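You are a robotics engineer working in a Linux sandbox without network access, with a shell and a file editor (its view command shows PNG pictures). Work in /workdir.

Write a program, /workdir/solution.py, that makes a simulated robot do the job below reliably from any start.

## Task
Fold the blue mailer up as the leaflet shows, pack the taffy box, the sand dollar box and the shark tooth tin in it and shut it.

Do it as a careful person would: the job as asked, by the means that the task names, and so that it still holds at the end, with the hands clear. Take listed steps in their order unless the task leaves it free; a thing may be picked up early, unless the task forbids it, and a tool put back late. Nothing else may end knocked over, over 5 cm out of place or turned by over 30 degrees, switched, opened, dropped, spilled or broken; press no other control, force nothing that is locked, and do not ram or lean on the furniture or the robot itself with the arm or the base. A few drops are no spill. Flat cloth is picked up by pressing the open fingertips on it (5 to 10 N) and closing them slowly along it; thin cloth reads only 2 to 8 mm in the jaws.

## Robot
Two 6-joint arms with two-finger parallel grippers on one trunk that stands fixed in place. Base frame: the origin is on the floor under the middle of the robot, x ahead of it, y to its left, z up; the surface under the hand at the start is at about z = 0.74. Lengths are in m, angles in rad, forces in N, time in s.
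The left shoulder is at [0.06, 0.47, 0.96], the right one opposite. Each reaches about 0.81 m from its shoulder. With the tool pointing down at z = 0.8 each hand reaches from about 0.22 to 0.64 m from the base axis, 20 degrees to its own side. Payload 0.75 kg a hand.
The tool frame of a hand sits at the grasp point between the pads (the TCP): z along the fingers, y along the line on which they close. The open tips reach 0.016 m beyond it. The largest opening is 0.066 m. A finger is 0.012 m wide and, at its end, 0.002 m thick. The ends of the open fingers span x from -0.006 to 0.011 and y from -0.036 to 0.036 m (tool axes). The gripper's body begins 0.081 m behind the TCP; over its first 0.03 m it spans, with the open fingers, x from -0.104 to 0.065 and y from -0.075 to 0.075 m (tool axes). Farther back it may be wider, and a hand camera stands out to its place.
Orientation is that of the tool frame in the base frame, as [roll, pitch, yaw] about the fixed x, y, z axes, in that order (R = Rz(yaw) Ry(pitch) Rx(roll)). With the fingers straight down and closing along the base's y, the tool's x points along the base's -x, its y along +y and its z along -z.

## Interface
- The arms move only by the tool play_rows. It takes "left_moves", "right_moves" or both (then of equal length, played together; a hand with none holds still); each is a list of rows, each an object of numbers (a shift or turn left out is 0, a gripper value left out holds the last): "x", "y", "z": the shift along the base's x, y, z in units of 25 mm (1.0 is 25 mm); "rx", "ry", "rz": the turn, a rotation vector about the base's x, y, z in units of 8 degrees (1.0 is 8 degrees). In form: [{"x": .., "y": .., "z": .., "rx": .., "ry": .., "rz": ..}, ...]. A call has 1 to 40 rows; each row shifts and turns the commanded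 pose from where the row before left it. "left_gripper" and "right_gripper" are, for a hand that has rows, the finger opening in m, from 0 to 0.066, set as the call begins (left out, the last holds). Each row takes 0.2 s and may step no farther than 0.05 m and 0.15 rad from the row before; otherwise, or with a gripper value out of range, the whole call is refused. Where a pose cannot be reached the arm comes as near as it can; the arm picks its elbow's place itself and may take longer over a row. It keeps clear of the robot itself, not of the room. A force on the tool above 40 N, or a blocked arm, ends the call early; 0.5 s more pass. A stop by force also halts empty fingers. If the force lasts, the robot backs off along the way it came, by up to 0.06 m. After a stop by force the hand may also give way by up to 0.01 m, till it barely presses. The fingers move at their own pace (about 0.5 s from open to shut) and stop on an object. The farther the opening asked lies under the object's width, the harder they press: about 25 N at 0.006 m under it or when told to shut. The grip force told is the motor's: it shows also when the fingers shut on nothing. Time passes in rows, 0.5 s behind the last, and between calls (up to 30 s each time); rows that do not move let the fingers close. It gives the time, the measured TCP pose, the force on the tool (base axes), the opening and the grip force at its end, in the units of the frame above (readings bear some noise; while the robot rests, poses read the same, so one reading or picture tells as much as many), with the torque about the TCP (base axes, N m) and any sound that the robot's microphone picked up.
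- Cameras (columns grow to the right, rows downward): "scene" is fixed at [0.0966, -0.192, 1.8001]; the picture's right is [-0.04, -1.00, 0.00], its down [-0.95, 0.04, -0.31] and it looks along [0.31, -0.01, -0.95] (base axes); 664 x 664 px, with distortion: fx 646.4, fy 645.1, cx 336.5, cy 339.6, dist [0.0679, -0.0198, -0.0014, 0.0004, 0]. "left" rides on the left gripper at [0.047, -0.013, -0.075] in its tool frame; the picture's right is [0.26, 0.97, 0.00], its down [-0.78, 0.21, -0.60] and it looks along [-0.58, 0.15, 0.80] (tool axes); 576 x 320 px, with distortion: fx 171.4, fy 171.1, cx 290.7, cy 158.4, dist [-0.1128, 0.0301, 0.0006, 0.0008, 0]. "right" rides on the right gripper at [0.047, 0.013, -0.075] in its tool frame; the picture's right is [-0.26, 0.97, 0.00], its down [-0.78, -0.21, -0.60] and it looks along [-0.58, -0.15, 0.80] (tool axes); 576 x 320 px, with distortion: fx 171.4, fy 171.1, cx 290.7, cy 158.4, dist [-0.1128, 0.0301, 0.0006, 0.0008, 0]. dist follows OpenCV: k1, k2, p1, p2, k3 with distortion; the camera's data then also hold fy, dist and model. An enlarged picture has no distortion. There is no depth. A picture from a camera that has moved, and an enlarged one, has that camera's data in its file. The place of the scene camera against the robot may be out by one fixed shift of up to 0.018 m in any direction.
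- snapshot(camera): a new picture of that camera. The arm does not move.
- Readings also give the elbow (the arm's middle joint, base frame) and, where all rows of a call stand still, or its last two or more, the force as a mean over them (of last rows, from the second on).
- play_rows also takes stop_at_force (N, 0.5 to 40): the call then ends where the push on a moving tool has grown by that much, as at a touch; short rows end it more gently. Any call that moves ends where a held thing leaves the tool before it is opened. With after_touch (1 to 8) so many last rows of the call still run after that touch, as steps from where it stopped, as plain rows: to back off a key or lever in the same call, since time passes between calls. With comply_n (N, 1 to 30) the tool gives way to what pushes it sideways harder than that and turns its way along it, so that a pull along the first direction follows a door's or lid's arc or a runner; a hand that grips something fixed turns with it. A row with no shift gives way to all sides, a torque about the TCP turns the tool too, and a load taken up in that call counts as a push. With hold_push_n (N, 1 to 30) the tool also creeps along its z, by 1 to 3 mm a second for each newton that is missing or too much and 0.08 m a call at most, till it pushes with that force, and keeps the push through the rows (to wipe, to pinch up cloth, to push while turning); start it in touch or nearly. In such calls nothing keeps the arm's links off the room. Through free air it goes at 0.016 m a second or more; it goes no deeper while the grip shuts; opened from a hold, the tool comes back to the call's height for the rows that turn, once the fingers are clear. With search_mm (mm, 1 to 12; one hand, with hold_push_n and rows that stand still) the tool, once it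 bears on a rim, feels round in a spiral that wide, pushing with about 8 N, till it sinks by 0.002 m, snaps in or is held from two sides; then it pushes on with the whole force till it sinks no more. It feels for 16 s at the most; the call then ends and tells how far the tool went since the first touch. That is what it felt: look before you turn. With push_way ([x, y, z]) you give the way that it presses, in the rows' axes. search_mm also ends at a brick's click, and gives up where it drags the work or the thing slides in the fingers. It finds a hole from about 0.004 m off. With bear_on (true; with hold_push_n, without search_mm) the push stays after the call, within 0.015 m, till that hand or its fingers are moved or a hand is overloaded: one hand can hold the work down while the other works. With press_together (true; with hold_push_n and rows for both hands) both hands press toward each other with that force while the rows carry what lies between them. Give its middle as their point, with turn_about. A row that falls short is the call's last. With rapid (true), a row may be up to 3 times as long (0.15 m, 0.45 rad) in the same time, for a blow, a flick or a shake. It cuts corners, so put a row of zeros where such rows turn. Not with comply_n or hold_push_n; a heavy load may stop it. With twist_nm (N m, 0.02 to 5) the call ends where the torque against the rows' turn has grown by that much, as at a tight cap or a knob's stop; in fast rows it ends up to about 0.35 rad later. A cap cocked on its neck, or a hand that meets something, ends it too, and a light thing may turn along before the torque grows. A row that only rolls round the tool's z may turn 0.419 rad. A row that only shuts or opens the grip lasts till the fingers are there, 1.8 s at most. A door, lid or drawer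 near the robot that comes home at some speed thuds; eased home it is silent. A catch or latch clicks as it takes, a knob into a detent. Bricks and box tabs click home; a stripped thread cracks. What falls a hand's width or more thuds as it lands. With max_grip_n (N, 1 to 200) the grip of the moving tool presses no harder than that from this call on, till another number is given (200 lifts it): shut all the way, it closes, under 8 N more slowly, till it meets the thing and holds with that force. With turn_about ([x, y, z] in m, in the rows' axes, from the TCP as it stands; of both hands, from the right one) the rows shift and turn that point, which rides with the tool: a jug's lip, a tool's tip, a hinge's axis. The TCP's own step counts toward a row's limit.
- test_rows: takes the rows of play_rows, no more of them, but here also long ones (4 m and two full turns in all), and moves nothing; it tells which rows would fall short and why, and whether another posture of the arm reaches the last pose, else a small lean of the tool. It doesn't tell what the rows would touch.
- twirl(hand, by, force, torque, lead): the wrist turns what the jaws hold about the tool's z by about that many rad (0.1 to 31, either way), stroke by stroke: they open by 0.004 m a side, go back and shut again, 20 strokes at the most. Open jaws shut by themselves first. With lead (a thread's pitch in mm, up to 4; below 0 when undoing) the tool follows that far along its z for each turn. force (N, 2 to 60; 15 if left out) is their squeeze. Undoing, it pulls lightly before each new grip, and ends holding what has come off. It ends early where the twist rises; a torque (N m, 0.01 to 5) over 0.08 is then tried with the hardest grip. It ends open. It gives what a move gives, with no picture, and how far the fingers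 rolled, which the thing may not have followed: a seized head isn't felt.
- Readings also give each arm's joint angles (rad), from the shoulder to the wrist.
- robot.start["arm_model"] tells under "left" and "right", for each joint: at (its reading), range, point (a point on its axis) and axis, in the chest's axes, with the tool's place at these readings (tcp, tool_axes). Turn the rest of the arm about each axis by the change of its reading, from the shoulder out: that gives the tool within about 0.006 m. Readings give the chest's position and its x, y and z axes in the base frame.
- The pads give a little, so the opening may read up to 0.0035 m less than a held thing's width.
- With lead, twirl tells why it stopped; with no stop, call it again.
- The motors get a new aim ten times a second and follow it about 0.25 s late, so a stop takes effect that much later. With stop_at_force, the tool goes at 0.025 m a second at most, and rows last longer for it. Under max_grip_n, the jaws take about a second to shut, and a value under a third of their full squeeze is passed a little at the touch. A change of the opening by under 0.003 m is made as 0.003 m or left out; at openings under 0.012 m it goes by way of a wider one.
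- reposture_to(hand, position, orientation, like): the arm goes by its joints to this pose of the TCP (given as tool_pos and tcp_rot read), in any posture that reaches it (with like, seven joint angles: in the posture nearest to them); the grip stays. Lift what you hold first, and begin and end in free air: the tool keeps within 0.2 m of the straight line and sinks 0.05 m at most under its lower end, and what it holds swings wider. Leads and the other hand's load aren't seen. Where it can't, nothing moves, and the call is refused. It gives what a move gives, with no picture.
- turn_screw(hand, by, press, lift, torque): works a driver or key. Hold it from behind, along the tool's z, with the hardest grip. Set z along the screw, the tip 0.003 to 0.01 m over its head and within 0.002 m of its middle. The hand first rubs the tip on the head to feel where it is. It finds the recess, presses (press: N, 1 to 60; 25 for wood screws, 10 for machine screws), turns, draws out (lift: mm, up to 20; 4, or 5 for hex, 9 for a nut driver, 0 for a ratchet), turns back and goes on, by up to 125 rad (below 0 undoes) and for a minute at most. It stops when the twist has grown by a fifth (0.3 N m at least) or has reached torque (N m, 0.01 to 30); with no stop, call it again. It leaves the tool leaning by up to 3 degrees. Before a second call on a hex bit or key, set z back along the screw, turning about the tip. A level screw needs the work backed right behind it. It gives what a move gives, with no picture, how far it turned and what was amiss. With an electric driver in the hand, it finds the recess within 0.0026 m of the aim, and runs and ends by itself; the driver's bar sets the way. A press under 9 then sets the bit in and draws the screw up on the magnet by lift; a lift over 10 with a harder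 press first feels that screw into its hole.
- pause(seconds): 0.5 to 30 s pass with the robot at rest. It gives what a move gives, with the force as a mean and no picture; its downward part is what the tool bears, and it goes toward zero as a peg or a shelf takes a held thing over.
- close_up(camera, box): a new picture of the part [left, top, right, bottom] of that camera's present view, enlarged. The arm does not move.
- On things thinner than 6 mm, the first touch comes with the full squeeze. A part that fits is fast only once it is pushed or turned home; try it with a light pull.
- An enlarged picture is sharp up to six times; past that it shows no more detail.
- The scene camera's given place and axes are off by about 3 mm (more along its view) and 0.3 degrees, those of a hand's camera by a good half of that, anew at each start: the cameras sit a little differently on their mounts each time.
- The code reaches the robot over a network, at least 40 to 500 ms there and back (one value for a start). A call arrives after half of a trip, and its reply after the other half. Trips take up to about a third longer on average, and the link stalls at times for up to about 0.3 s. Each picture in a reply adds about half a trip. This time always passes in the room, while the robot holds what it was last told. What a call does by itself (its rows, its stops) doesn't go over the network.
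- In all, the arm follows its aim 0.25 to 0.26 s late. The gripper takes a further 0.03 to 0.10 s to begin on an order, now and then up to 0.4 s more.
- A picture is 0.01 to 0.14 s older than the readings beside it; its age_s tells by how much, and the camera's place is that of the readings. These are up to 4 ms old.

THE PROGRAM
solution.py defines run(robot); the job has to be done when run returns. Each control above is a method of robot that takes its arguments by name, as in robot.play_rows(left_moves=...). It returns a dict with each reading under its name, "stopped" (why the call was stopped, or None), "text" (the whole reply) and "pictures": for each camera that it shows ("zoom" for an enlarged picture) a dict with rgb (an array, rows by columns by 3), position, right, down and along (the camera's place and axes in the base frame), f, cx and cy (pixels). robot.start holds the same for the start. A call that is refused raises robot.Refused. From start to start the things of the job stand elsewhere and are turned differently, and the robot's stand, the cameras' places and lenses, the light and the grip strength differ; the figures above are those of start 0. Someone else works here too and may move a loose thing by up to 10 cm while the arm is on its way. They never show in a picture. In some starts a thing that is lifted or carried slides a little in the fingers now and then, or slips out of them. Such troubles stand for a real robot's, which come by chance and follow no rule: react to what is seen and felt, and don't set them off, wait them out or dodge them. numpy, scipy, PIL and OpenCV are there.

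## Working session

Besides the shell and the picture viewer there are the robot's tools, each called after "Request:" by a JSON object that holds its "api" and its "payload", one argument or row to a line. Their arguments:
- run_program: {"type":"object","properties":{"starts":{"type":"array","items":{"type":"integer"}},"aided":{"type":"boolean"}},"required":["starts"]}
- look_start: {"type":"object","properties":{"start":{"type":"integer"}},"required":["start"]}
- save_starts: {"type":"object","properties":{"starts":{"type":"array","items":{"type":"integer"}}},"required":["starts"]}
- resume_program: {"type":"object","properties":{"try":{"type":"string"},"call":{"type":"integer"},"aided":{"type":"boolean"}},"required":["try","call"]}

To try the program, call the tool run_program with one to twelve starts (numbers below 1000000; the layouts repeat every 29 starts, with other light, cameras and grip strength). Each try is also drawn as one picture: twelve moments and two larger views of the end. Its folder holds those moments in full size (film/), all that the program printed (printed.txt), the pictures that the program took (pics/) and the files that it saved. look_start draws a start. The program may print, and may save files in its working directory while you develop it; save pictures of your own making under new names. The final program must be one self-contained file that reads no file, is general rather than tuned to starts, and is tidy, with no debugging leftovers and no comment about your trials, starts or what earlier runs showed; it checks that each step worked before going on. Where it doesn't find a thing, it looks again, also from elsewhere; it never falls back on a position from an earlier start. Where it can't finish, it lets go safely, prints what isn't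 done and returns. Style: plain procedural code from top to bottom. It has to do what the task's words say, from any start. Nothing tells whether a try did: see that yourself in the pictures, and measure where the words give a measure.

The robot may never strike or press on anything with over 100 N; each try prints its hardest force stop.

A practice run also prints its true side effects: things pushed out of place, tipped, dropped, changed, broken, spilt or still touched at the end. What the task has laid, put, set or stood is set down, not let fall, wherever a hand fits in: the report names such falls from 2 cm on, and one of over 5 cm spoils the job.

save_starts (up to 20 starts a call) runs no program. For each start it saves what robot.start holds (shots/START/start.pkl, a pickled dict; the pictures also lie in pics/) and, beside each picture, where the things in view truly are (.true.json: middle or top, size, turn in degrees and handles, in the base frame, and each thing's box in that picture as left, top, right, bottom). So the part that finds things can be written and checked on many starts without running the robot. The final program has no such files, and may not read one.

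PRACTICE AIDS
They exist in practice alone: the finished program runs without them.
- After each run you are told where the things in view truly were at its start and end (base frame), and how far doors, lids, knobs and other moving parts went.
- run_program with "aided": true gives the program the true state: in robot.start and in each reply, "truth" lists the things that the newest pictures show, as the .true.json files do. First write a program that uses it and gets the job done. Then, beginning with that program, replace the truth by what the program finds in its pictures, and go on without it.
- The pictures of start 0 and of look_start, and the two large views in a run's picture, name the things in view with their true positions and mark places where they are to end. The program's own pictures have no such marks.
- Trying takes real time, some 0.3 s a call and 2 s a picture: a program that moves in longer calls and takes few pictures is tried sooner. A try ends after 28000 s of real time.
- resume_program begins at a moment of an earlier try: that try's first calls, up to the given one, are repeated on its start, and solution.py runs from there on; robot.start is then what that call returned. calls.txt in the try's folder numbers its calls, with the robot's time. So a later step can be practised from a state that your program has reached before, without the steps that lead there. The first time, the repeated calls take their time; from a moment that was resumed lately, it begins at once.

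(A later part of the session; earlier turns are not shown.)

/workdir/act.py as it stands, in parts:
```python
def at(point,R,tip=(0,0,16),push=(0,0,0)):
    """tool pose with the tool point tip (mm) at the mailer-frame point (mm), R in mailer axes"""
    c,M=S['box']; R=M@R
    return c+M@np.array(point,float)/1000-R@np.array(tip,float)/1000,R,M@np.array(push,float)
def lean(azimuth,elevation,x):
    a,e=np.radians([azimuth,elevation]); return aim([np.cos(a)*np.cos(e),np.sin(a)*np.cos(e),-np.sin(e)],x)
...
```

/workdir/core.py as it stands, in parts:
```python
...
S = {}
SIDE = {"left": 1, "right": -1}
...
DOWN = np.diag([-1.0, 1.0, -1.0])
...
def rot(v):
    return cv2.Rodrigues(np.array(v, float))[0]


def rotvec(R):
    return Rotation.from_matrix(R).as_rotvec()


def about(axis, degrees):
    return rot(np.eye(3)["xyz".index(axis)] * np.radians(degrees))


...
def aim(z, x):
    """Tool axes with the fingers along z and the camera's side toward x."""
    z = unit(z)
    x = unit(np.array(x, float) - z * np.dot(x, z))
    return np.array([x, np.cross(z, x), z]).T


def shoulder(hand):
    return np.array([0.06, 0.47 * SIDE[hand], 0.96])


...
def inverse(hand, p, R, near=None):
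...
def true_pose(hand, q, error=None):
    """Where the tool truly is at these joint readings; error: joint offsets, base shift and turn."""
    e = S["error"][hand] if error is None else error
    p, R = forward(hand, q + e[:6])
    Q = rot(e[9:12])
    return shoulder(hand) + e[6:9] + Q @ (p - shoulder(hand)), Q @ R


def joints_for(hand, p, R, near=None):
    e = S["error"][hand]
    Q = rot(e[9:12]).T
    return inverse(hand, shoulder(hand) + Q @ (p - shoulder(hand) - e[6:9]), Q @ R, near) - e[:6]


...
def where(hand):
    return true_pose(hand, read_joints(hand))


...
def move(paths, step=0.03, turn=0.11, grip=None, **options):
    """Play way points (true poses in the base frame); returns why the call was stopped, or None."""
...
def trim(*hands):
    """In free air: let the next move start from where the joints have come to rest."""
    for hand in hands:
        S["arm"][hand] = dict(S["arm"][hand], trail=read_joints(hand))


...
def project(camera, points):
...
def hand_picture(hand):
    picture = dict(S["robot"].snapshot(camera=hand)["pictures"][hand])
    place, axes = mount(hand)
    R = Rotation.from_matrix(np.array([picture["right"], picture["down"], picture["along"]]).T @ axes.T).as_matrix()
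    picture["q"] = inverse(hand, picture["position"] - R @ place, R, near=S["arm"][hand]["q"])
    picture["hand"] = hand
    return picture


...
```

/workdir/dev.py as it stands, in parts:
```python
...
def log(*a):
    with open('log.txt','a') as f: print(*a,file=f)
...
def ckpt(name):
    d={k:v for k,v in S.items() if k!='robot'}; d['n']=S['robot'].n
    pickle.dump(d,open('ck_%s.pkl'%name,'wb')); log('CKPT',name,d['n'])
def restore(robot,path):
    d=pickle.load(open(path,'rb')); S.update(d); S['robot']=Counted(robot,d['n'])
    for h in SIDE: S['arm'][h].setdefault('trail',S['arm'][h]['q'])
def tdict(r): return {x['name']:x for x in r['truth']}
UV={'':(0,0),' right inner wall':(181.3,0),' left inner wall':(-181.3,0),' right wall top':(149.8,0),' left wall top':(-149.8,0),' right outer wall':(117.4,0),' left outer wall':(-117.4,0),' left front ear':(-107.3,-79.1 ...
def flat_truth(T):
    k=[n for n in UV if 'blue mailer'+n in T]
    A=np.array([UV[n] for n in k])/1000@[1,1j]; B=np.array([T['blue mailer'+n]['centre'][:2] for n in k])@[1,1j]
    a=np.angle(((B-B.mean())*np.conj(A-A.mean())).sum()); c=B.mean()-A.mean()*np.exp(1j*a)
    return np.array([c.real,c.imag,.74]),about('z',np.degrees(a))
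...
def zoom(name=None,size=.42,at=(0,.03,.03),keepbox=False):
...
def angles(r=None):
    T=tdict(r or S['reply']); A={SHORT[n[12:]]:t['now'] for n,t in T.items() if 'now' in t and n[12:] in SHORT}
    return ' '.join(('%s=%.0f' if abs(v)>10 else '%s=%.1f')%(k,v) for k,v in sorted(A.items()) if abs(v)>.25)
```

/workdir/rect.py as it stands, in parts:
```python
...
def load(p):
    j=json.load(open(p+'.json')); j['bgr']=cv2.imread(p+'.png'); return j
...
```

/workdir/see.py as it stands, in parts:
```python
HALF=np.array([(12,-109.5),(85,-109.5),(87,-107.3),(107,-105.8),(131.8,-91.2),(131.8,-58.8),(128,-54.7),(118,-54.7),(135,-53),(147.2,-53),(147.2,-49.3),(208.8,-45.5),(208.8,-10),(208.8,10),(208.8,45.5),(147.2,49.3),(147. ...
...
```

Request:
{"api": "resume_program", "payload": {
  "try": "runs/008_start219",
  "call": 43,
  "aided": true
}}

```text
start 219: the program ran to its end; ended at 87 s after 17 calls; force stops 0; side effects: none; picture: runs/017_start219/film.png
truly, at the start (base frame, m): blue mailer middle [0.371, -0.011, 0.741], turned -85.0 degrees; taffy box middle [0.487, 0.23, 0.748], turned 107.0 degrees; blue mailer inside top [0.375, -0.011, 0.743], turned -85.0 degrees; sand dollar box middle [0.391, -0.309, 0.748], turned -140.0 degrees; shark tooth tin middle [0.523, -0.211, 0.748], turned 101.0 degrees; blue mailer left wall top middle [0.359, 0.138, 0.741], turned to -0.0 degrees (shut 90.0, open 0.0); blue mailer left outer wall middle [0.362, 0.106, 0.741], turned to -0.0 degrees (shut 90.0, open 0.0); blue mailer left back ear middle [0.441, 0.103, 0.741], turned to 0.0 degrees (shut 90.0, open 0.0); blue mailer left inner wall middle [0.356, 0.17, 0.741], turned to -0.0 degrees (shut 90.0, open 0.0); blue mailer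 left front ear middle [0.284, 0.089, 0.741], turned to -0.0 degrees (shut 90.0, open 0.0); blue mailer left lid wing middle [0.522, 0.1, 0.741], turned to 0.0 degrees (shut 90.0, open 0.0); blue mailer back wall middle [0.452, -0.004, 0.741], turned to -0.0 degrees (shut 90.0, open 0.0); blue mailer front wall middle [0.292, -0.018, 0.741], turned to 0.0 degrees (shut 90.0, open 0.0); blue mailer lid middle [0.53, 0.002, 0.741], turned to -0.0 degrees (shut 90.0, open 0.0); blue mailer right front ear middle [0.302, -0.125, 0.741], turned to -0.0 degrees (shut 90.0, open 0.0); blue mailer right wall top middle [0.384, -0.16, 0.741], turned to -0.0 degrees (shut 90.0, open 0.0)
truly, at the end (base frame, m): blue mailer middle [0.389, -0.007, 0.741], turned -89.0 degrees; taffy box middle [0.487, 0.23, 0.748], turned 107.0 degrees; blue mailer inside top [0.393, -0.007, 0.743], turned -89.0 degrees; sand dollar box middle [0.391, -0.309, 0.748], turned -140.0 degrees; shark tooth tin middle [0.523, -0.211, 0.748], turned 101.0 degrees; blue mailer back wall middle [0.47, -0.006, 0.741], turned to -0.0 degrees (shut 90.0, open 0.0); blue mailer front wall middle [0.309, -0.008, 0.742], turned to 0.0 degrees (shut 90.0, open 0.0); blue mailer left back ear middle [0.467, 0.101, 0.742], turned to 0.0 degrees (shut 90.0, open 0.0); blue mailer left outer wall middle [0.388, 0.11, 0.742], turned to 0.0 degrees (shut 90.0, open 0.0); blue mailer right back ear middle [0.469, -0.114, 0.742], turned to 0.0 degrees (shut 90.0, open 0.0); blue mailer right outer wall middle [0.39, -0.125, 0.742], turned to 0.0 degrees (shut 90.0, open 0.0); blue mailer lid middle [0.549, -0.006, 0.742], turned to 0.0 degrees (shut 90.0, open 0.0); blue mailer left wall top middle [0.387, 0.143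, 0.742], turned to -0.0 degrees (shut 90.0, open 0.0); blue mailer left front ear middle [0.309, 0.099, 0.742], turned to 0.0 degrees (shut 90.0, open 0.0); blue mailer right front ear middle [0.311, -0.116, 0.742], turned to 0.0 degrees (shut 90.0, open 0.0); blue mailer right wall top middle [0.391, -0.157, 0.742], turned to -0.0 degrees (shut 90.0, open 0.0)
truly, parts that move: blue mailer left wall top turns from 90 (shut) to 0 (open) degrees: -0 at the start, -0 to -0 on the way, -0 at the end; blue mailer left outer wall turns from 90 (shut) to 0 (open) degrees: -0 at the start, -0 to -0 on the way, 0 at the end; blue mailer left back ear turns from 90 (shut) to 0 (open) degrees: 0 at the start, 0 to 0 on the way, 0 at the end; blue mailer left inner wall turns from 90 (shut) to 0 (open) degrees: -0 at the start, -0 to -0 on the way, -0 at the end; blue mailer left front ear turns from 90 (shut) to 0 (open) degrees: -0 at the start, -0 to -0 on the way, 0 at the end; blue mailer left lid wing turns from 90 (shut) to 0 (open) degrees: 0 at the start, 0 to 0 on the way, 0 at the end; blue mailer back wall turns from 90 (shut) to 0 (open) degrees: -0 at the start, -0 to -0 on the way, -0 at the end; blue mailer front wall turns from 90 (shut) to 0 (open) degrees: 0 at the start, 0 to 0 on the way, 0 at the end
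```

```bash
cd /workdir && ./V 3 400
```

```text
None box d(-0 -0 1) yaw 0 tilt 0 
  on l tip [-0.1 28.9  1.9] goal [-0. 30.  2.] rot [ 0.2 -0.1 -0. ] F [-10.  -6.  10.] w 0.0659 
  dragged l tip [ 1.9 23.8  1.9] goal [-0. 30.  2.] rot [0.2 0.1 0.9] F [-14.  -9.  10.] w 0.0659 
drag box d(2 2 1) yaw -1 tilt 0 
[ 0.3741 -0.0129  0.74  ] -85.65038115135158
  on l tip [-1.  27.4  2. ] goal [-0. 30.  2.] rot [0.1 0.3 0. ] F [13.  7. 16.] w 0.0654 
  dragged l tip [-3.5 25.   2.4] goal [-9.2 40.7  2. ] rot [ 0.1  0.7 -0.3] F [19.  8.  6.] w 0.0658 
drag box d(1 9 2) yaw -2 tilt 0 
[ 0.3833 -0.0128  0.74  ] -87.93301333623322
  on l tip [ 0.6 29.1  1.8] goal [ 0. 30.  2.] rot [-0.  -0.2  0. ] F [15.  9. 11.] w 0.0659 
  dragged l tip [-16.6  12.2   2.5] goal [-20.3  20.7   2. ] rot [-0.1  0.2 -0.2] F [16.  8. -0.] w 0.0658 
drag box d(-6 6 1) yaw -1 tilt 0 
[ 0.389  -0.0073  0.74  ] -89.37005082379936
```

```bash
cd /workdir && cat > lay.py <<'EOF'
import json,numpy as np,cv2,pickle
exec(open('core.py').read()); exec(open('see.py').read())
W=260; ims=[]
def px(p): return (int(W/2-p[1]*W/1.1),int(W*.8-p[0]*W/1.1+W*.0))
for s in range(29):
    T={}
    import glob
    for f in glob.glob(f'shots/{s}/pics/*.true.json'):
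        d=json.load(open(f)); d=d if isinstance(d,list) else d.get('things',d)
        for x in d: T[x['name']]=x
    im=np.full((int(W*.8),W,3),255,np.uint8)
    m=T.get('blue mailer')
    if m:
        c=np.array(m['centre'][:2]); R=about('z',m['yaw'])[:2,:2]
        P=np.r_[HALF,HALF[::-1]*[-1,1]]@R.T+c
        cv2.fillPoly(im,[np.array([px(p) for p in P])],(200,140,60))
    o=[s,np.round(m['centre'][:2],2) if m else None,m['yaw'] if m else None]
    for n,sz,col in (('taffy box',(.11,.045),(180,120,255)),('sand dollar box',(.052,.052),(120,120,120)),('shark tooth tin',(.053,.053),(0,200,230))):
        if n in T:
            t=T[n]; R=about('z',t.get('yaw',0))[:2,:2]; P=np.array([[1,1],[1,-1],[-1,-1],[-1,1]])*sz/2@R.T+t['centre'][:2]
            cv2.fillPoly(im,[np.array([px(p) for p in P])],col)
    others=[n for n in T if not n.startswith('blue mailer') and n not in('taffy box','sand dollar box','shark tooth tin') and 'goal' not in n]
    for y in (.47,-.47): cv2.circle(im,px((.06,y)),int(.6*W/1.1),(0,0,255),1)
    cv2.line(im,px((.2,1)),px((.2,-1)),(0,0,0),1)
    cv2.putText(im,str(s),(3,14),0,.5,(0,0,0),1); cv2.rectangle(im,(0,0),(W-1,int(W*.8)-1),(0,0,0),1); ims.append(im)
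    if others: print(s,others)
ims.append(np.zeros_like(ims[0]))
cv2.imwrite('m0.png',np.vstack([np.hstack(ims[i:i+6]) for i in range(0,30,6)]))
EOF
python3 lay.py
```

```text
(no output)
```

View /workdir/m0.png

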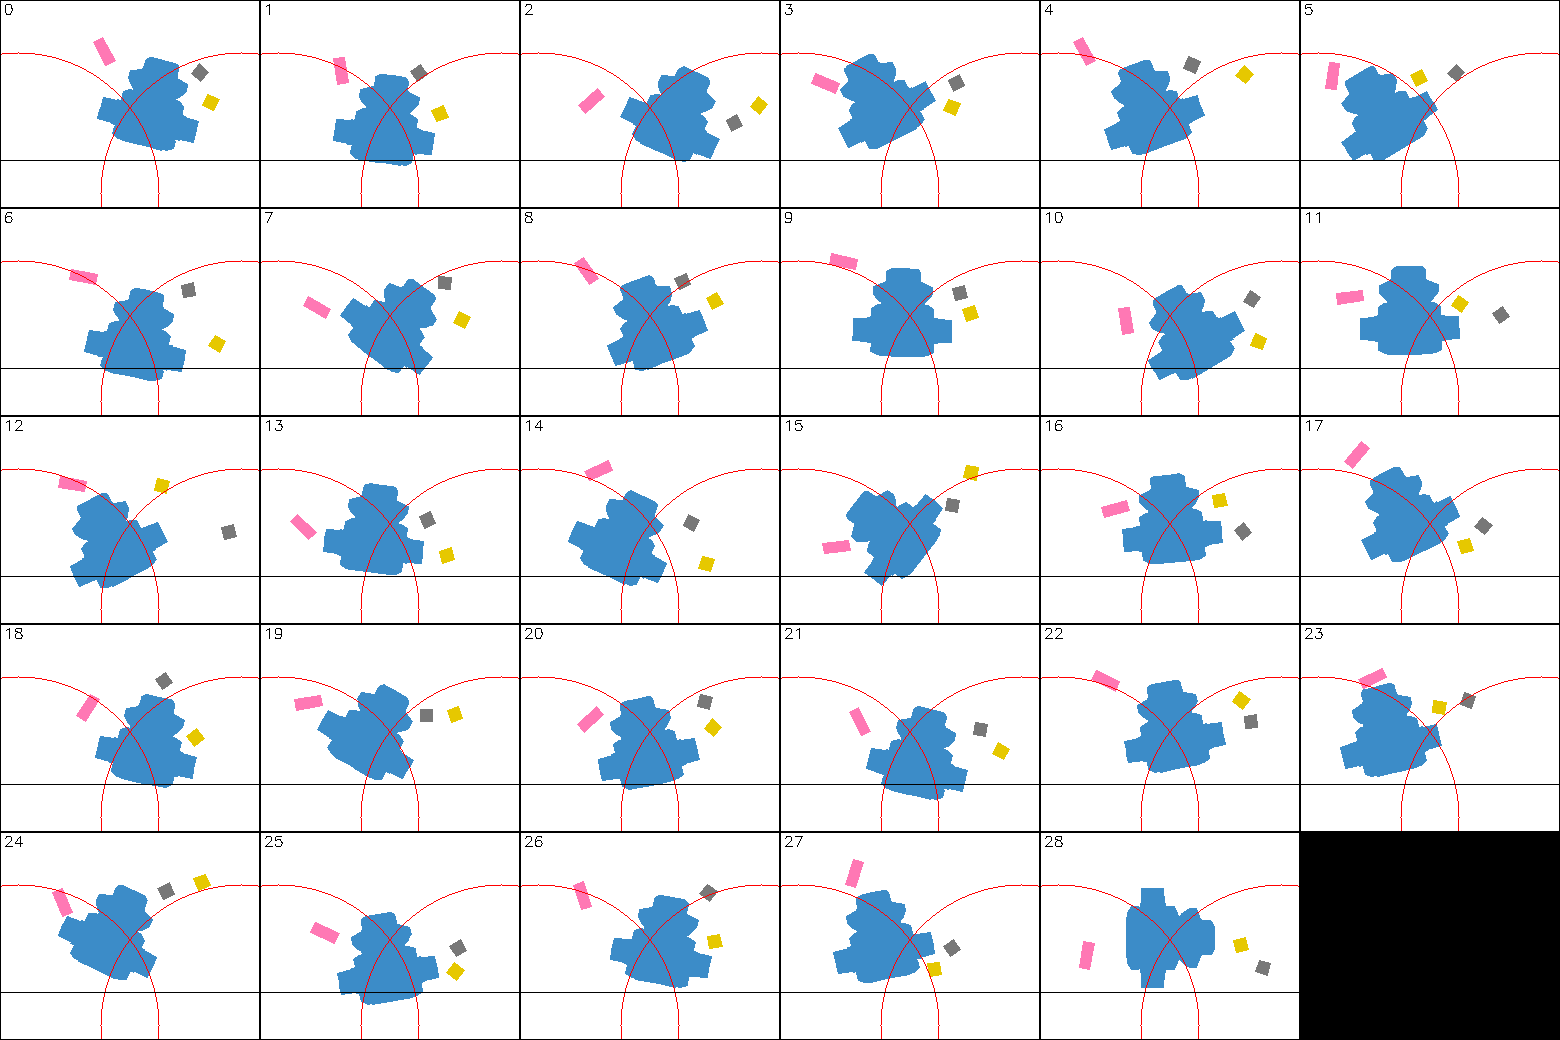

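View /workdir/runs/016_start219/film.png

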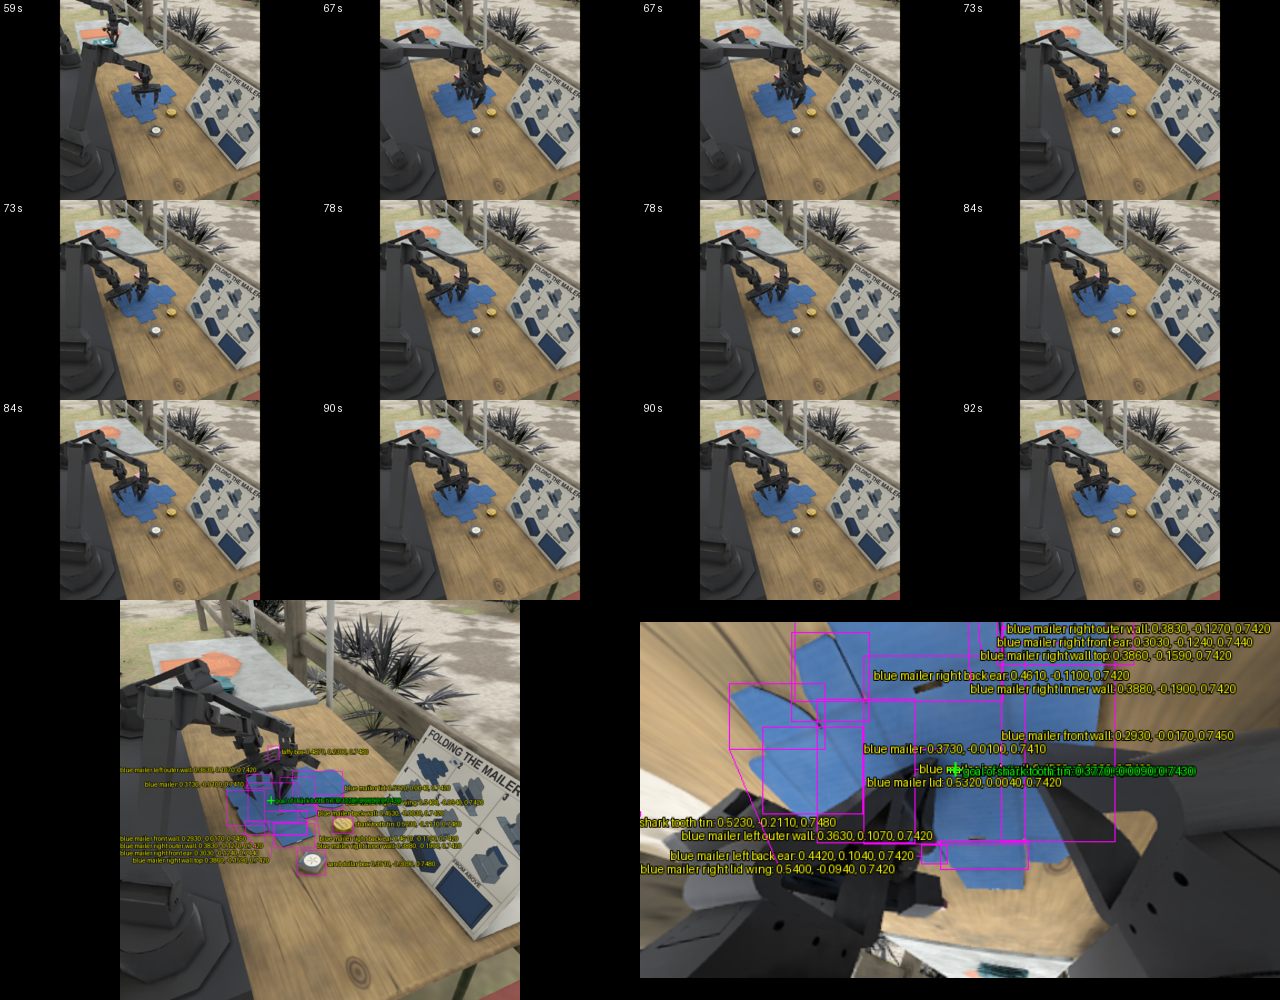

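```bash
cd /workdir && ls runs/016_start219/film; python3 -c "
import json
for s in (28,):
    for x in json.load(open(f'shots/{s}/pics/000_scene.true.json')): print({k:v for k,v in x.items() if k!='box'})
" | cut -c1-260 | head -8; python3 -c "
import json,glob
for f in sorted(glob.glob('/workdir/shots/*/pics/000_scene.json'),key=lambda f:int(f.split('/')[3])):
    d=json.load(open(f)); s=int(f.split('/')[3])
    if d['along'][2]>-.85: print(s,s%29,[round(v,2) for v in d['position']],[round(v,2) for v in d['along']])
"
```

```text
00_59s.png
01_67s.png
02_67s.png
03_73s.png
04_73s.png
05_78s.png
06_78s.png
07_84s.png
08_84s.png
09_90s.png
10_90s.png
11_92s.png
3 3 [0.23, -0.76, 1.5] [0.27, 0.67, -0.69]
8 8 [0.2, -0.98, 1.73] [0.23, 0.72, -0.65]
12 12 [0.15, -1.07, 1.06] [0.35, 0.91, -0.21]
15 15 [0.79, -0.61, 1.52] [-0.28, 0.61, -0.74]
19 19 [0.25, -0.76, 1.42] [0.31, 0.75, -0.58]
23 23 [-0.22, 0.42, 1.43] [0.62, -0.46, -0.64]
96 9 [0.3, 0.56, 1.62] [0.15, -0.6, -0.78]
212 9 [-0.06, -0.51, 1.58] [0.57, 0.48, -0.67]
219 16 [0.16, -0.9, 1.42] [0.31, 0.74, -0.6]Traceback (most recent call last):
  File "<string>", line 4, in <module>
    for x in json.load(open(f'shots/{s}/pics/000_scene.true.json')): print({k:v for k,v in x.items() if k!='box'})
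                                                                                           ^^^^^^^
AttributeError: 'str' object has no attribute 'items'
```

```bash
cd /workdir && cat > geo.py <<'EOF'
# offline geometry: hand hulls, clearance
from scipy.spatial import ConvexHull
def _box(x,y,z): return np.array([[a,b,c] for a in x for b in y for c in z],float)
def hand_parts(hand,w):
    o=w*500; P={}
    for s,n in ((1,'f+'),(-1,'f-')):
        P[n]=np.r_[_box((-2,9),(s*o,s*(o+2)),(16,)),_box((-14,20),(s*(o+2),s*(o+17)),(-25,)),_box((-26,30),(s*(o+5),s*(o+30)),(-78,))]
    P['rail']=_box((-30,30),(-75,75),(-81,-111))
    y=-13*SIDE[hand]; P['cam']=_box((30,65),(y-12,y+12),(-72,-105))
    P['dummy']=np.r_[_box((-104,-60),(-22,22),(-88,-125)),_box((-30,),(-22,22),(-110,-150))]
    P['wrist']=_box((-30,30),(-35,35),(-111,-235))
    return {k:v/1000 for k,v in P.items()}
def _dense(V):
    H=ConvexHull(V); E={tuple(sorted((s[i],s[(i+1)%3]))) for s in H.simplices for i in range(3)}
    return np.concatenate([V[a]+np.linspace(0,1,max(2,int(np.linalg.norm(V[a]-V[b])/.006)))[:,None]*(V[b]-V[a]) for a,b in E]),H.equations
_C={}
def hand_shape(hand,w):
    k=(hand,round(w,3))
    if k not in _C: _C[k]={n:_dense(V) for n,V in hand_parts(hand,w).items()}
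    return _C[k]
def placed(shape,p,R):
    return {n:(X@R.T+p,np.c_[E[:,:3]@R.T,E[:,3]-E[:,:3]@R.T@p]) for n,(X,E) in shape.items()}
def gap(A,B):
    best=(9,'')
    for a,(X,E) in A.items():
        for b,(Y,F) in B.items():
            if np.linalg.norm(X.mean(0)-Y.mean(0))>.3: continue
            d=min((X@F[:,:3].T+F[:,3]).max(1).min(),(Y@E[:,:3].T+E[:,3]).max(1).min())
            if d<best[0]: best=(d,a+'/'+b)
    return best
def panels(A):
    """convex panels (mailer frame, m) for hinge angles A (dev short names)"""
    out={}
    def add(n,T,poly): out[n]=np.array([T[0]@np.array([u,v,w])+T[1] for u,v in poly for w in (0,3)])/1000
    def turn(T,axis,pivot,deg):
        R=about(axis,deg); c=np.array(pivot,float); return T[0]@R,T[0]@(c-R@c)+T[1]
    I=(np.eye(3),np.zeros(3)); g=lambda k:A.get(k,0); rect=lambda a,b,c,d:[(a,c),(b,c),(b,d),(a,d)]
    add('base',I,rect(-88,88,-51.5,51.5))
    F=turn(I,'x',(0,-51.5,1.5),-g('F')); add('F',F,rect(-85,85,-109.5,-51.5))
    B=turn(I,'x',(0,51.5,1.5),g('B')); add('B',B,rect(-85,85,51.5,109.5))
    L=turn(B,'x',(0,109.5,1.5),g('Lid')); add('Lid',L,rect(-77,77,109.5,209.1))
    K=turn(L,'x',(0,209.1,1.5),g('Tuck')); add('Tuck',K,[(-72,209),(72,209),(72,242),(55,260),(-55,260),(-72,242)])
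    for s,n in ((1,'r'),(-1,'l')):
        m=lambda poly:[(s*u,v) for u,v in poly]
        ear=[(84.8,54.7),(128,54.7),(131.8,58.8),(131.8,91.2),(107,105.8),(84.8,107.3)]
        add(n+'BE',turn(B,'y',(s*84.8,0,1.5),-s*g(n+'BE')),m(ear)); add(n+'FE',turn(F,'y',(s*84.8,0,1.5),-s*g(n+'FE')),m([(u,-v) for u,v in ear]))
        add(n+'W',turn(L,'y',(s*77,0,1.5),-s*g(n+'W')),m([(77,112),(92.5,116.5),(109,131),(125.6,154.5),(125.6,185),(77,202.5)]))
        O=turn(I,'y',(s*88.3,0,1.5),-s*g(n+'O')); add(n+'O',O,m(rect(88.3,146.3,-53,53)))
        T=turn(O,'y',(s*146.3,0,1.5),-s*g(n+'T')); add(n+'T',T,m(rect(146.3,153.1,-49,49)))
        N=turn(T,'y',(s*153.1,0,1.5),-s*g(n+'I')); add(n+'I',N,m([(153.1,-49),(208.8,-45.5),(208.8,45.5),(153.1,49)]))
    return out
def box_shape(A,box): return placed({n:_dense(V) for n,V in panels(A).items()},*box)
def draw(shapes,centre,views=((0,0),(90,0),(0,90)),size=420,span=.6):
    ims=[]
    for az,el in views:
        C=about('x',90-el).T@about('z',az).T@centre[1].T; im=np.full((size,size,3),255,np.uint8); Fs=[]
        for sh,col in shapes:
            for n,(X,E) in sh.items():
                Y=(X-centre[0])@C.T; Fs.append((Y[:,2].mean(),cv2.convexHull(np.int32(np.c_[Y[:,0],-Y[:,1]]*size/span+[size/2,size*(.5 if el>60 else .75)])),col))
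        for _,H,col in sorted(Fs,key=lambda f:f[0]):
            o=im.copy(); cv2.fillPoly(o,[H],col); im=cv2.addWeighted(o,.5,im,.5,0); cv2.polylines(im,[H],True,(0,0,0),1)
        ims.append(im)
    return np.hstack(ims)
def judge(poses,A=None,skip=()):
    """poses {hand:(p,R,width)} -> text with joints and clearances (mm)"""
    sh={h:placed(hand_shape(h,v[2]),v[0],v[1]) for h,v in poses.items()}; t=[]
    for h,v in poses.items():
        q=inverse(h,v[0],v[1]); d=np.linalg.norm(v[0]-.2*v[1][:,2]-shoulder(h))
        X=np.concatenate([x for n,(x,e) in sh[h].items() if n[0]!='f'])
        s='%s q=%s reach %.3f low %.0f xmin %.0f'%(h[0],np.degrees(q).round().astype(int),d,(X[:,2].min()-.74)*1e3,X[:,0].min()*1e3)
        if A is not None:
            g=gap(sh[h],{k:x for k,x in box_shape(A,S['box']).items() if k not in skip and k!='base'}); s+=' box %.0f %s'%(g[0]*1e3,g[1])
        t.append(s)
    if len(sh)==2: g=gap(*sh.values()); t.append('hands %.0f %s'%(g[0]*1e3,g[1]))
    return ' | '.join(t)
def picture(poses,A,**k):
    return draw([(placed(hand_shape(h,v[2]),v[0],v[1]),(80,80,255) if h=='left' else (80,200,80)) for h,v in poses.items()]+[(box_shape(A,S['box']),(220,150,60))],S['box'],**k)
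EOF
cat > t1.py <<'EOF'
for f in 'core see act geo'.split(): exec(open(f+'.py').read())
np.set_printoptions(linewidth=200)
S['box']=(np.array([.372,-.011,.74]),about('z',-85))
L=lean(90,80,(1,0,0)); H=lean(-45,65,(0,-1,0))
P={'right':(*at((39,-54,50),L,(0,-34*np.sign(L[1,1]),16))[:2],.066),'left':(*at((30,20,3),H)[:2],0)}
print(judge(P,{}))
L=lean(90,70,(-1,0,0))
P['right']=(*at((29.4,-121.6,11.8),L,(0,-34*np.sign(L[1,1]),16))[:2],.066); print(judge(P,{}))
cv2.imwrite('m0.png',picture(P,{'F':45,'B':90,'rO':45,'rT':30,'rI':30,'lW':90}))
EOF
python3 t1.py
```

```text
r q=[ 58  38  83 -10  54 -31] reach 0.491 low 138 xmin 257 box 42 f+/F | l q=[-48  68  38 -26  73 -43] reach 0.590 low 59 xmin 356 box 18 f+/B | hands -2 f-/f-
r q=[ 70  35  97 -28  42 175] reach 0.442 low 89 xmin 164 box 11 f-/F | l q=[-48  68  38 -26  73 -43] reach 0.590 low 59 xmin 356 box 18 f+/B | hands 33 f+/cam
```

View /workdir/m0.png

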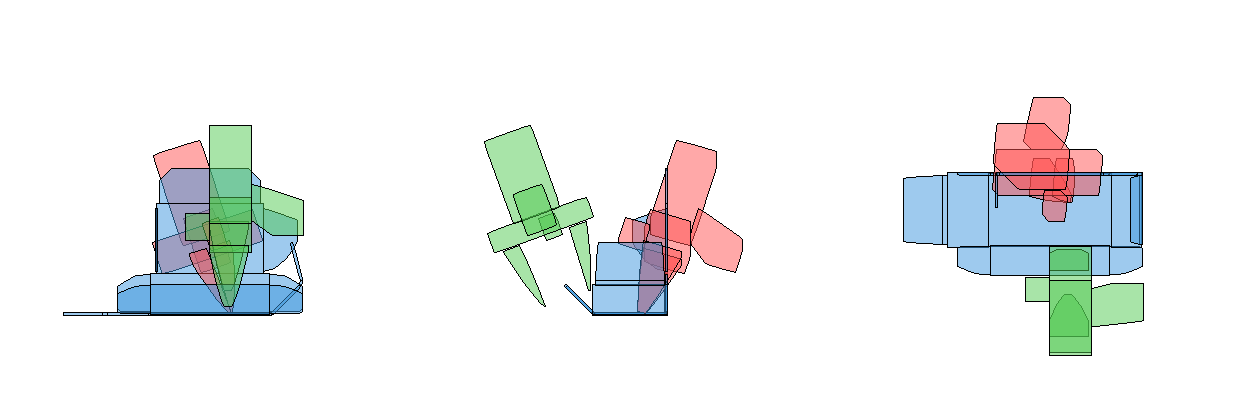

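```bash
cd /workdir && cat > t2.py <<'EOF'
import pickle,sys
exec(open('core.py').read())
ims=[]
for s in map(int,sys.argv[1:]):
    c=pickle.load(open(f'shots/{s}/start.pkl','rb'))['pictures']['scene']
    X,Y=np.meshgrid(np.linspace(.9,.05,180),np.linspace(.75,-.75,318),indexing='ij')
    q=project(c,np.stack([X,Y,X*0+.74],-1)).astype(np.float32)
    im=cv2.remap(c['rgb'][:,:,::-1],q[...,0],q[...,1],1)
    for y in (.5,0,-.5): cv2.line(im,(int((.75-y)*212),0),(int((.75-y)*212),180),(0,255,0),1)
    for x in (.2,.6): cv2.line(im,(0,int((.9-x)*212)),(318,int((.9-x)*212)),(0,255,0),1)
    cv2.putText(im,str(s),(3,14),0,.5,(0,255,255),2); ims.append(im)
while len(ims)%5: ims.append(ims[0]*0)
cv2.imwrite('m0.png',np.vstack([np.hstack(ims[i:i+5]) for i in range(0,len(ims),5)]))
EOF
python3 t2.py $(seq 0 28)
```

```text
(no output)
```

View /workdir/m0.png

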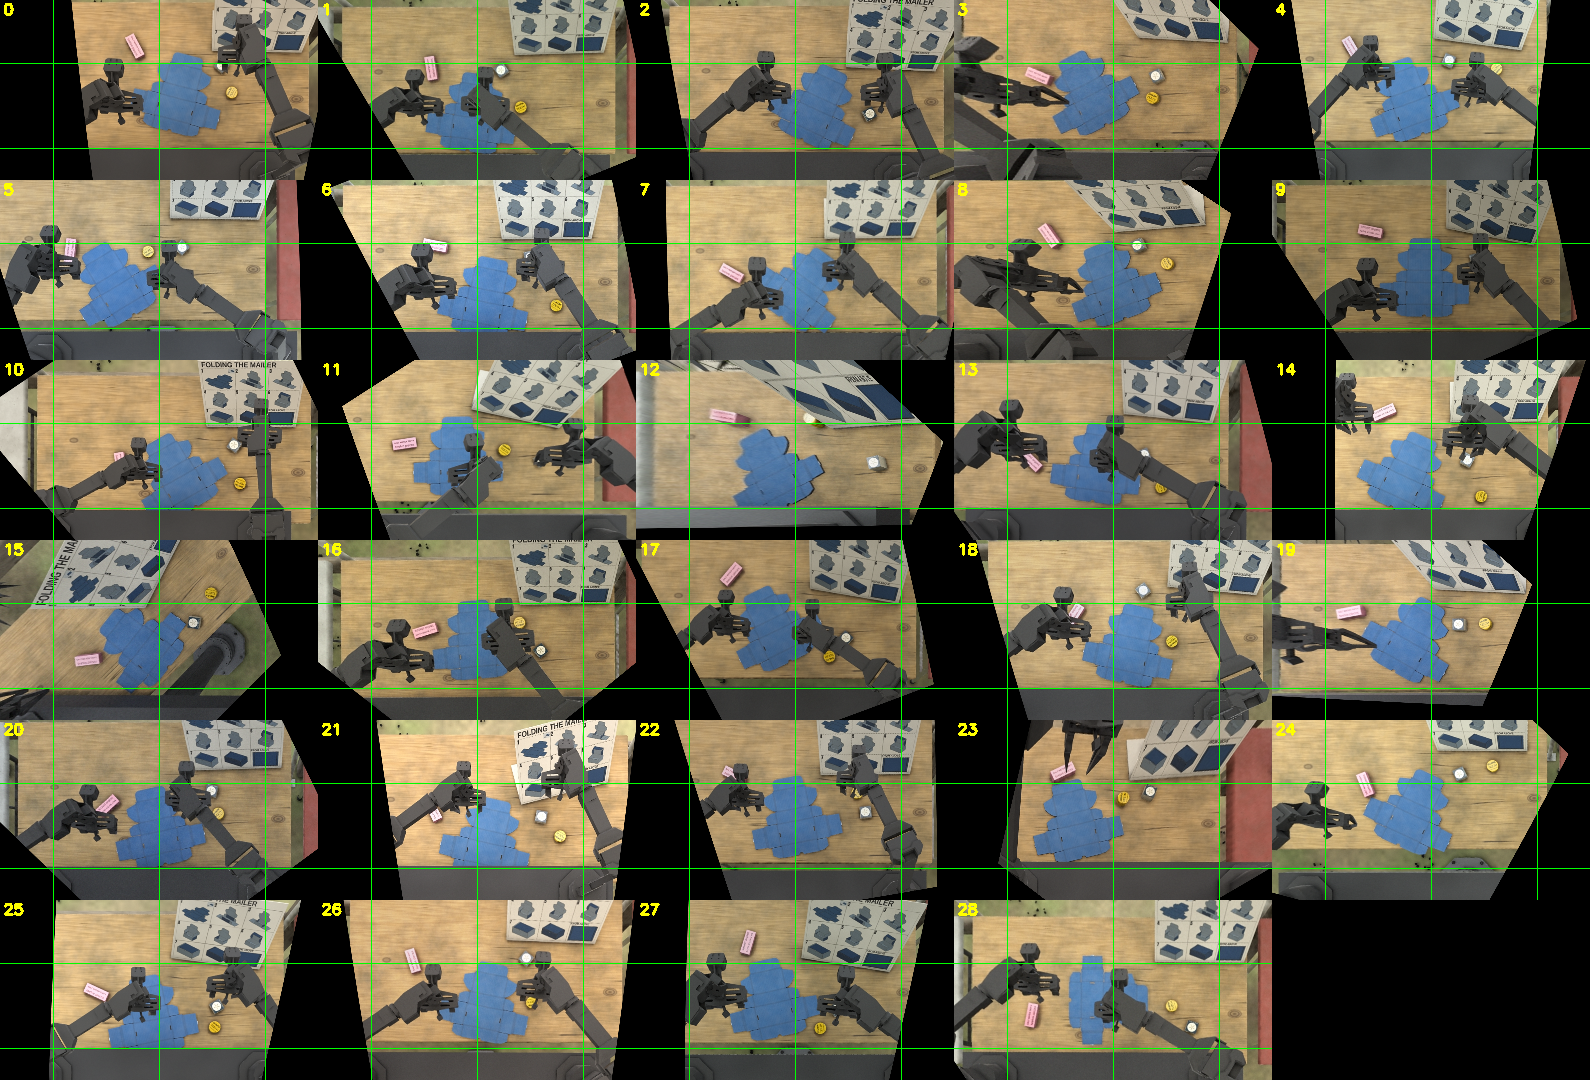

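```bash
cd /workdir
cat > act.py <<'EOF'


TABLE = 0.74
UP = np.array([0, 0, 1.0])
OPEN = 0.066
SHUT_TIP = (3, 0, 15)


def at(point, R, tip=SHUT_TIP, push=(0, 0, 0)):
    """Way point with the tool's point tip at a point of the mailer's frame (both mm); R and push in its axes."""
    centre, M = S["box"]
    return centre + M @ (np.array(point, float) - R @ tip) / 1000, M @ R, M @ np.array(push, float)


def local(p):
    return S["box"][1].T @ (p - S["box"][0]) * 1000


def tip_at(hand, tip=SHUT_TIP):
    p, R = where(hand)
    return local(p + R @ tip / 1000)


def heading(azimuth, elevation):
    a, e = np.radians([azimuth, elevation])
    return np.array([np.cos(a) * np.cos(e), np.sin(a) * np.cos(e), -np.sin(e)])


def chisel(azimuth, elevation, side):
    """Fingers one behind the other; the camera is on their left (side 1) or right (side -1)."""
    return aim(heading(azimuth, elevation), side * heading(azimuth + 90, 0))


def rear_tip(side, width):
    return 3, -side * (500 * width + 0.5), 15


def glide(goals, grip=None):
    """Go through free air, by the joints, without sinking under the straight line."""
    paths = {}
    spans = {hand: (S["arm"][hand]["q"], joints_for(hand, *goal[:2])) for hand, goal in goals.items()}
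    n = 2 + int(max(np.abs(b - a).max() for a, b in spans.values()) / 0.11)
    for hand, (a, b) in spans.items():
        poses = [true_pose(hand, a + (b - a) * t) for t in np.linspace(0, 1, n + 1)]
        line = np.linspace(poses[0][0][2], poses[-1][0][2], n + 1)
        paths[hand] = [(p + UP * max(0, z - p[2]), R) for (p, R), z in zip(poses, line)][1:]
    return move(paths, step=0.045, turn=0.14, grip=grip)


def raised(pose, height):
    return pose[0] + UP * height, pose[1]


def rise(hand, height=0.07, back=0.0):
    p, R = where(hand)
    if len(S["arm"][hand]["goal"]) > 2 and np.any(S["arm"][hand]["goal"][2]):
        move({hand: [(p + UP * 0.002, R)]})
    trim(hand)
    move({hand: [(p + UP * height - R[:, 2] * back, R)]})


def hold(hand, point, R, force, height=0.07):
    """Press on the mailer with the shut fingers."""
    pose = at(point, R)
    glide({hand: raised(pose, height)}, grip={hand: 0})
    move({hand: [raised(pose, 0.008)]})
    trim(hand)
    move({hand: [pose] + [at(point, R, push=-UP * force * k) for k in (0.15, 0.4, 0.7, 1)]}, step=0.004)


def arc(hinge, out, radius, degrees):
    a = np.radians(degrees)
    return np.array([*hinge, 1.5]) + radius * (np.cos(a) * np.array([*out, 0]) + np.sin(a) * UP)


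def pry(hand, hinge, out, radius, side, force, degrees):
    """Lift a flat flap by the friction of a fingertip on its edge; tells whether the tip stayed on."""
    o = np.array([*out, 0.0])
    R, tip = chisel(np.degrees(np.arctan2(-o[1], -o[0])), 80, side), rear_tip(side, OPEN)
    edge = np.array([*hinge, 0]) + radius * o
    glide({hand: at(edge + 6 * o + 50 * UP, R, tip)}, grip={hand: OPEN})
    move({hand: [at(edge + 6 * o + 7 * UP, R, tip)]})
    trim(hand)
    move({hand: [at(edge + 5 * o, R, tip, -UP), at(edge + 5 * o, R, tip, -3 * UP), at(edge, R, tip, -3 * UP)]
          + [at(edge, R, tip, -3 * UP - min(force, 7) * k * o) for k in (0.6, 1)]}, step=0.004)
    show('edge', hand, tip)
    path = []
    for t in (0, 0.12, 0.25, 0.4, 0.55, 0.7, 0.85, 1):
        a = np.radians(degrees * t)
        along, across = np.cos(a) * o + np.sin(a) * UP, np.cos(a) * UP - np.sin(a) * o
        squeeze = min(force, 8 + 16 * t)
        path.append(at(arc(hinge, out, radius, degrees * t) - 1.5 * across, R, tip,
                       min(1, 0.3 + 2 * t) * force * 0.33 * across - squeeze * along))
    move({hand: path}, step=0.012)
    show('pried', hand, tip)
    top = tip_at(hand, tip)
    move({hand: [at(top, R, tip), at(top + 12 * o, R, tip)]})
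    return abs(np.hypot((top - edge) @ o + radius, top[2]) - radius) < 6
EOF
cat >> dev.py <<'EOF'
def show(tag,h,tip=(3,0,15)):
    tip=np.array(tip)/1000; p,R=where(h); g,Rg=S['arm'][h]['goal'][:2]; r=S['reply']
    log(' ',tag,h[0],'tip',local(p+R@tip).round(1),'goal',local(g+Rg@tip).round(0),'F',(S['box'][1].T@r[h+'_contact_force']).round(0),'w %.1f'%(r[h+'_grip_width']*1e3),boxoff(r),angles())
def boxoff(r):
    m=tdict(r).get('blue mailer')
    if not m: return ''
    d=local(np.array(m['centre'])); y=(m['yaw']-np.degrees(rotvec(S['box'][1])[2])+180)%360-180
    return 'box(%.0f %.0f %.0f y%.0f t%s)'%(*d,y,m['tilt'])
def truebox(flat=False):
    T=tdict(S['reply'])
    if flat and sum('blue mailer'+n in T for n in UV)>3: S['box']=flat_truth(T); return
    m=T['blue mailer']; S['box']=(np.array([*m['centre'][:2],.74]),about('z',m['yaw']))
def peek(name=None,size=.42,at=(0,.03,.03)):
    r=zoom(name,size,at); S['reply']=dict(S['reply'],truth=r['truth'])
def state(tag,A=None):
    P={h:(*where(h),S['reply'][h+'_grip_width']) for h in SIDE}; log('   ',tag,judge(P,A))
EOF
cat > items.py <<'EOF'


ITEMS = {"taffy box": (0.110, 0.045), "sand dollar box": (0.052, 0.052), "shark tooth tin": (0.053, 0.053)}


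def strain(hand, p, R):
    """How ill a pose suits the arm; over 1 it is out of bounds."""
    q = inverse(hand, p, R)
    wrist = p - 0.2 * R[:, 2]
    return max(np.linalg.norm(wrist - shoulder(hand)) / 0.588, abs(q[3]) / 2.2, abs(q[5]) / 2.85, q[4] / 2.1,
               1.2 - q[4], 0.22 / max(np.linalg.norm(wrist[:2] - shoulder(hand)[:2]), 0.01))


def grasps(name, place, yaw):
    """Tool axes that can take an item, with the more upright first."""
    found = []
    for turn in {"taffy box": (0, 180), "sand dollar box": (0, 90, 180, 270)}.get(name, range(0, 360, 15)):
        for tilt in range(-30, 51, 5):
            for roll in (0, -10, 10):
                R = about("z", yaw + turn) @ about("y", -tilt) @ about("x", roll) @ DOWN
                for hand in SIDE:
                    if max(strain(hand, np.r_[place, z], R) for z in (0.757, 0.81)) < 1:
                        cost = abs(tilt) + 2.5 * abs(roll) + 4 * abs(inverse(hand, np.r_[place, 0.76], R)[5])
                        found.append((cost - 200 * SIDE[hand] * place[1], hand, R))
    return sorted(found, key=lambda g: g[0])


def pick(hand, place, R):
    p = np.r_[place, TABLE + 0.005] - R @ [0.003, 0, 0.015]
    glide({hand: (p + 0.07 * UP, R)}, grip={hand: OPEN})
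    move({hand: [(p + 0.022 * UP, R)]})
    trim(hand)
    move({hand: [(p, R)]}, step=0.008)
    move({hand: [(p, R)] * 6}, grip={hand: 0}, max_grip_n=8)
    show('gripped', hand)
    move({hand: [(p + 0.035 * UP, R)]}, step=0.012)


def put(hand, place, R, height=TABLE):
    p = np.r_[place, height + 0.005] - R @ [0.003, 0, 0.015]
    move({hand: [(p + 0.035 * UP, R)]})
    move({hand: [(p + 0.01 * UP, R)]})
    trim(hand)
    move({hand: [(p, R, -UP)]}, step=0.004)
    show('put', hand)
    move({hand: [(p, R)] * 2}, grip={hand: OPEN}, max_grip_n=200)
    move({hand: [(p + 0.07 * UP, R)]})


def drag(points, goal):
    """Press on two flat spots of the mailer and slide it to a pose."""
    centre, M = S["box"]
    spin = rotvec(goal[1] @ M.T)
    paths = {}
    for hand, point in points.items():
        paths[hand] = []
        for t in np.linspace(0, 1, 9):
            p = centre + t * (goal[0] - centre) + rot(t * spin) @ M @ np.array([*point, 3]) / 1000
            R = aim(heading(-70 * SIDE[hand], 65), -UP)
            paths[hand].append((p - R @ SHUT_TIP / 1000, R, -4 * UP))
    glide({hand: raised(path[0], 0.06) for hand, path in paths.items()}, grip={hand: 0 for hand in paths})
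    move({hand: [raised(path[0], 0.008)] for hand, path in paths.items()})
    trim(*paths)
    move({hand: [path[0][:2]] + path[:1] + path + path[-1:] for hand, path in paths.items()}, step=0.012)
    move({hand: [raised(where(hand), 0.003), raised(where(hand), 0.06)] for hand in paths})
EOF
cat > e7.py <<'EOF'
def run(robot):
    restore(robot,'/workdir/runs/008_start219/ck_cal.pkl'); S['reply']=robot.start
    peek(None,1.2); T=S['T']
    for name,spot in (('taffy box',(.42,.42)),('sand dollar box',(.34,-.43)),('shark tooth tin',(.46,-.43))):
        t=T[name]; _,h,R=grasps(name,np.array(t['centre'][:2]),t['yaw'])[0]
        pick(h,np.array(t['centre'][:2]),R)
        a=np.degrees(np.arctan2(R[1,0],R[0,0])); R2=about('z',(90 if name=='taffy box' else 180)-a)@R
        put(h,spot,R2)
    goal=(np.array([.39,.04,.74]),about('z',180))
    for k in range(4):
        peek(None,.7); truebox(True); c,M=S['box']; sp=rotvec(goal[1]@M.T); log(c,np.degrees(sp))
        if abs(sp[2])<.03 and np.linalg.norm(c-goal[0])<.008: break
        f=min(1,.9/abs(sp[2])); g=(goal[0],rot(sp*f)@M); Mm=rot(sp*f/2)@M
        C=np.array([(0,-90),(0,100),(0,170),(120,0),(-120,0),(110,-80),(-110,-80),(105,80),(-105,80),(60,150),(-60,150)])
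        W=C@Mm[:2,:2].T
        drag({h:C[np.argmin(np.linalg.norm(W-[-10,130*SIDE[h]],axis=1))] for h in SIDE},g)
    peek('A',.9); truebox(True); ckpt('A')
EOF
./mk core.py dev.py see.py geo.py act.py items.py e7.py
```

```text
(no output)
```

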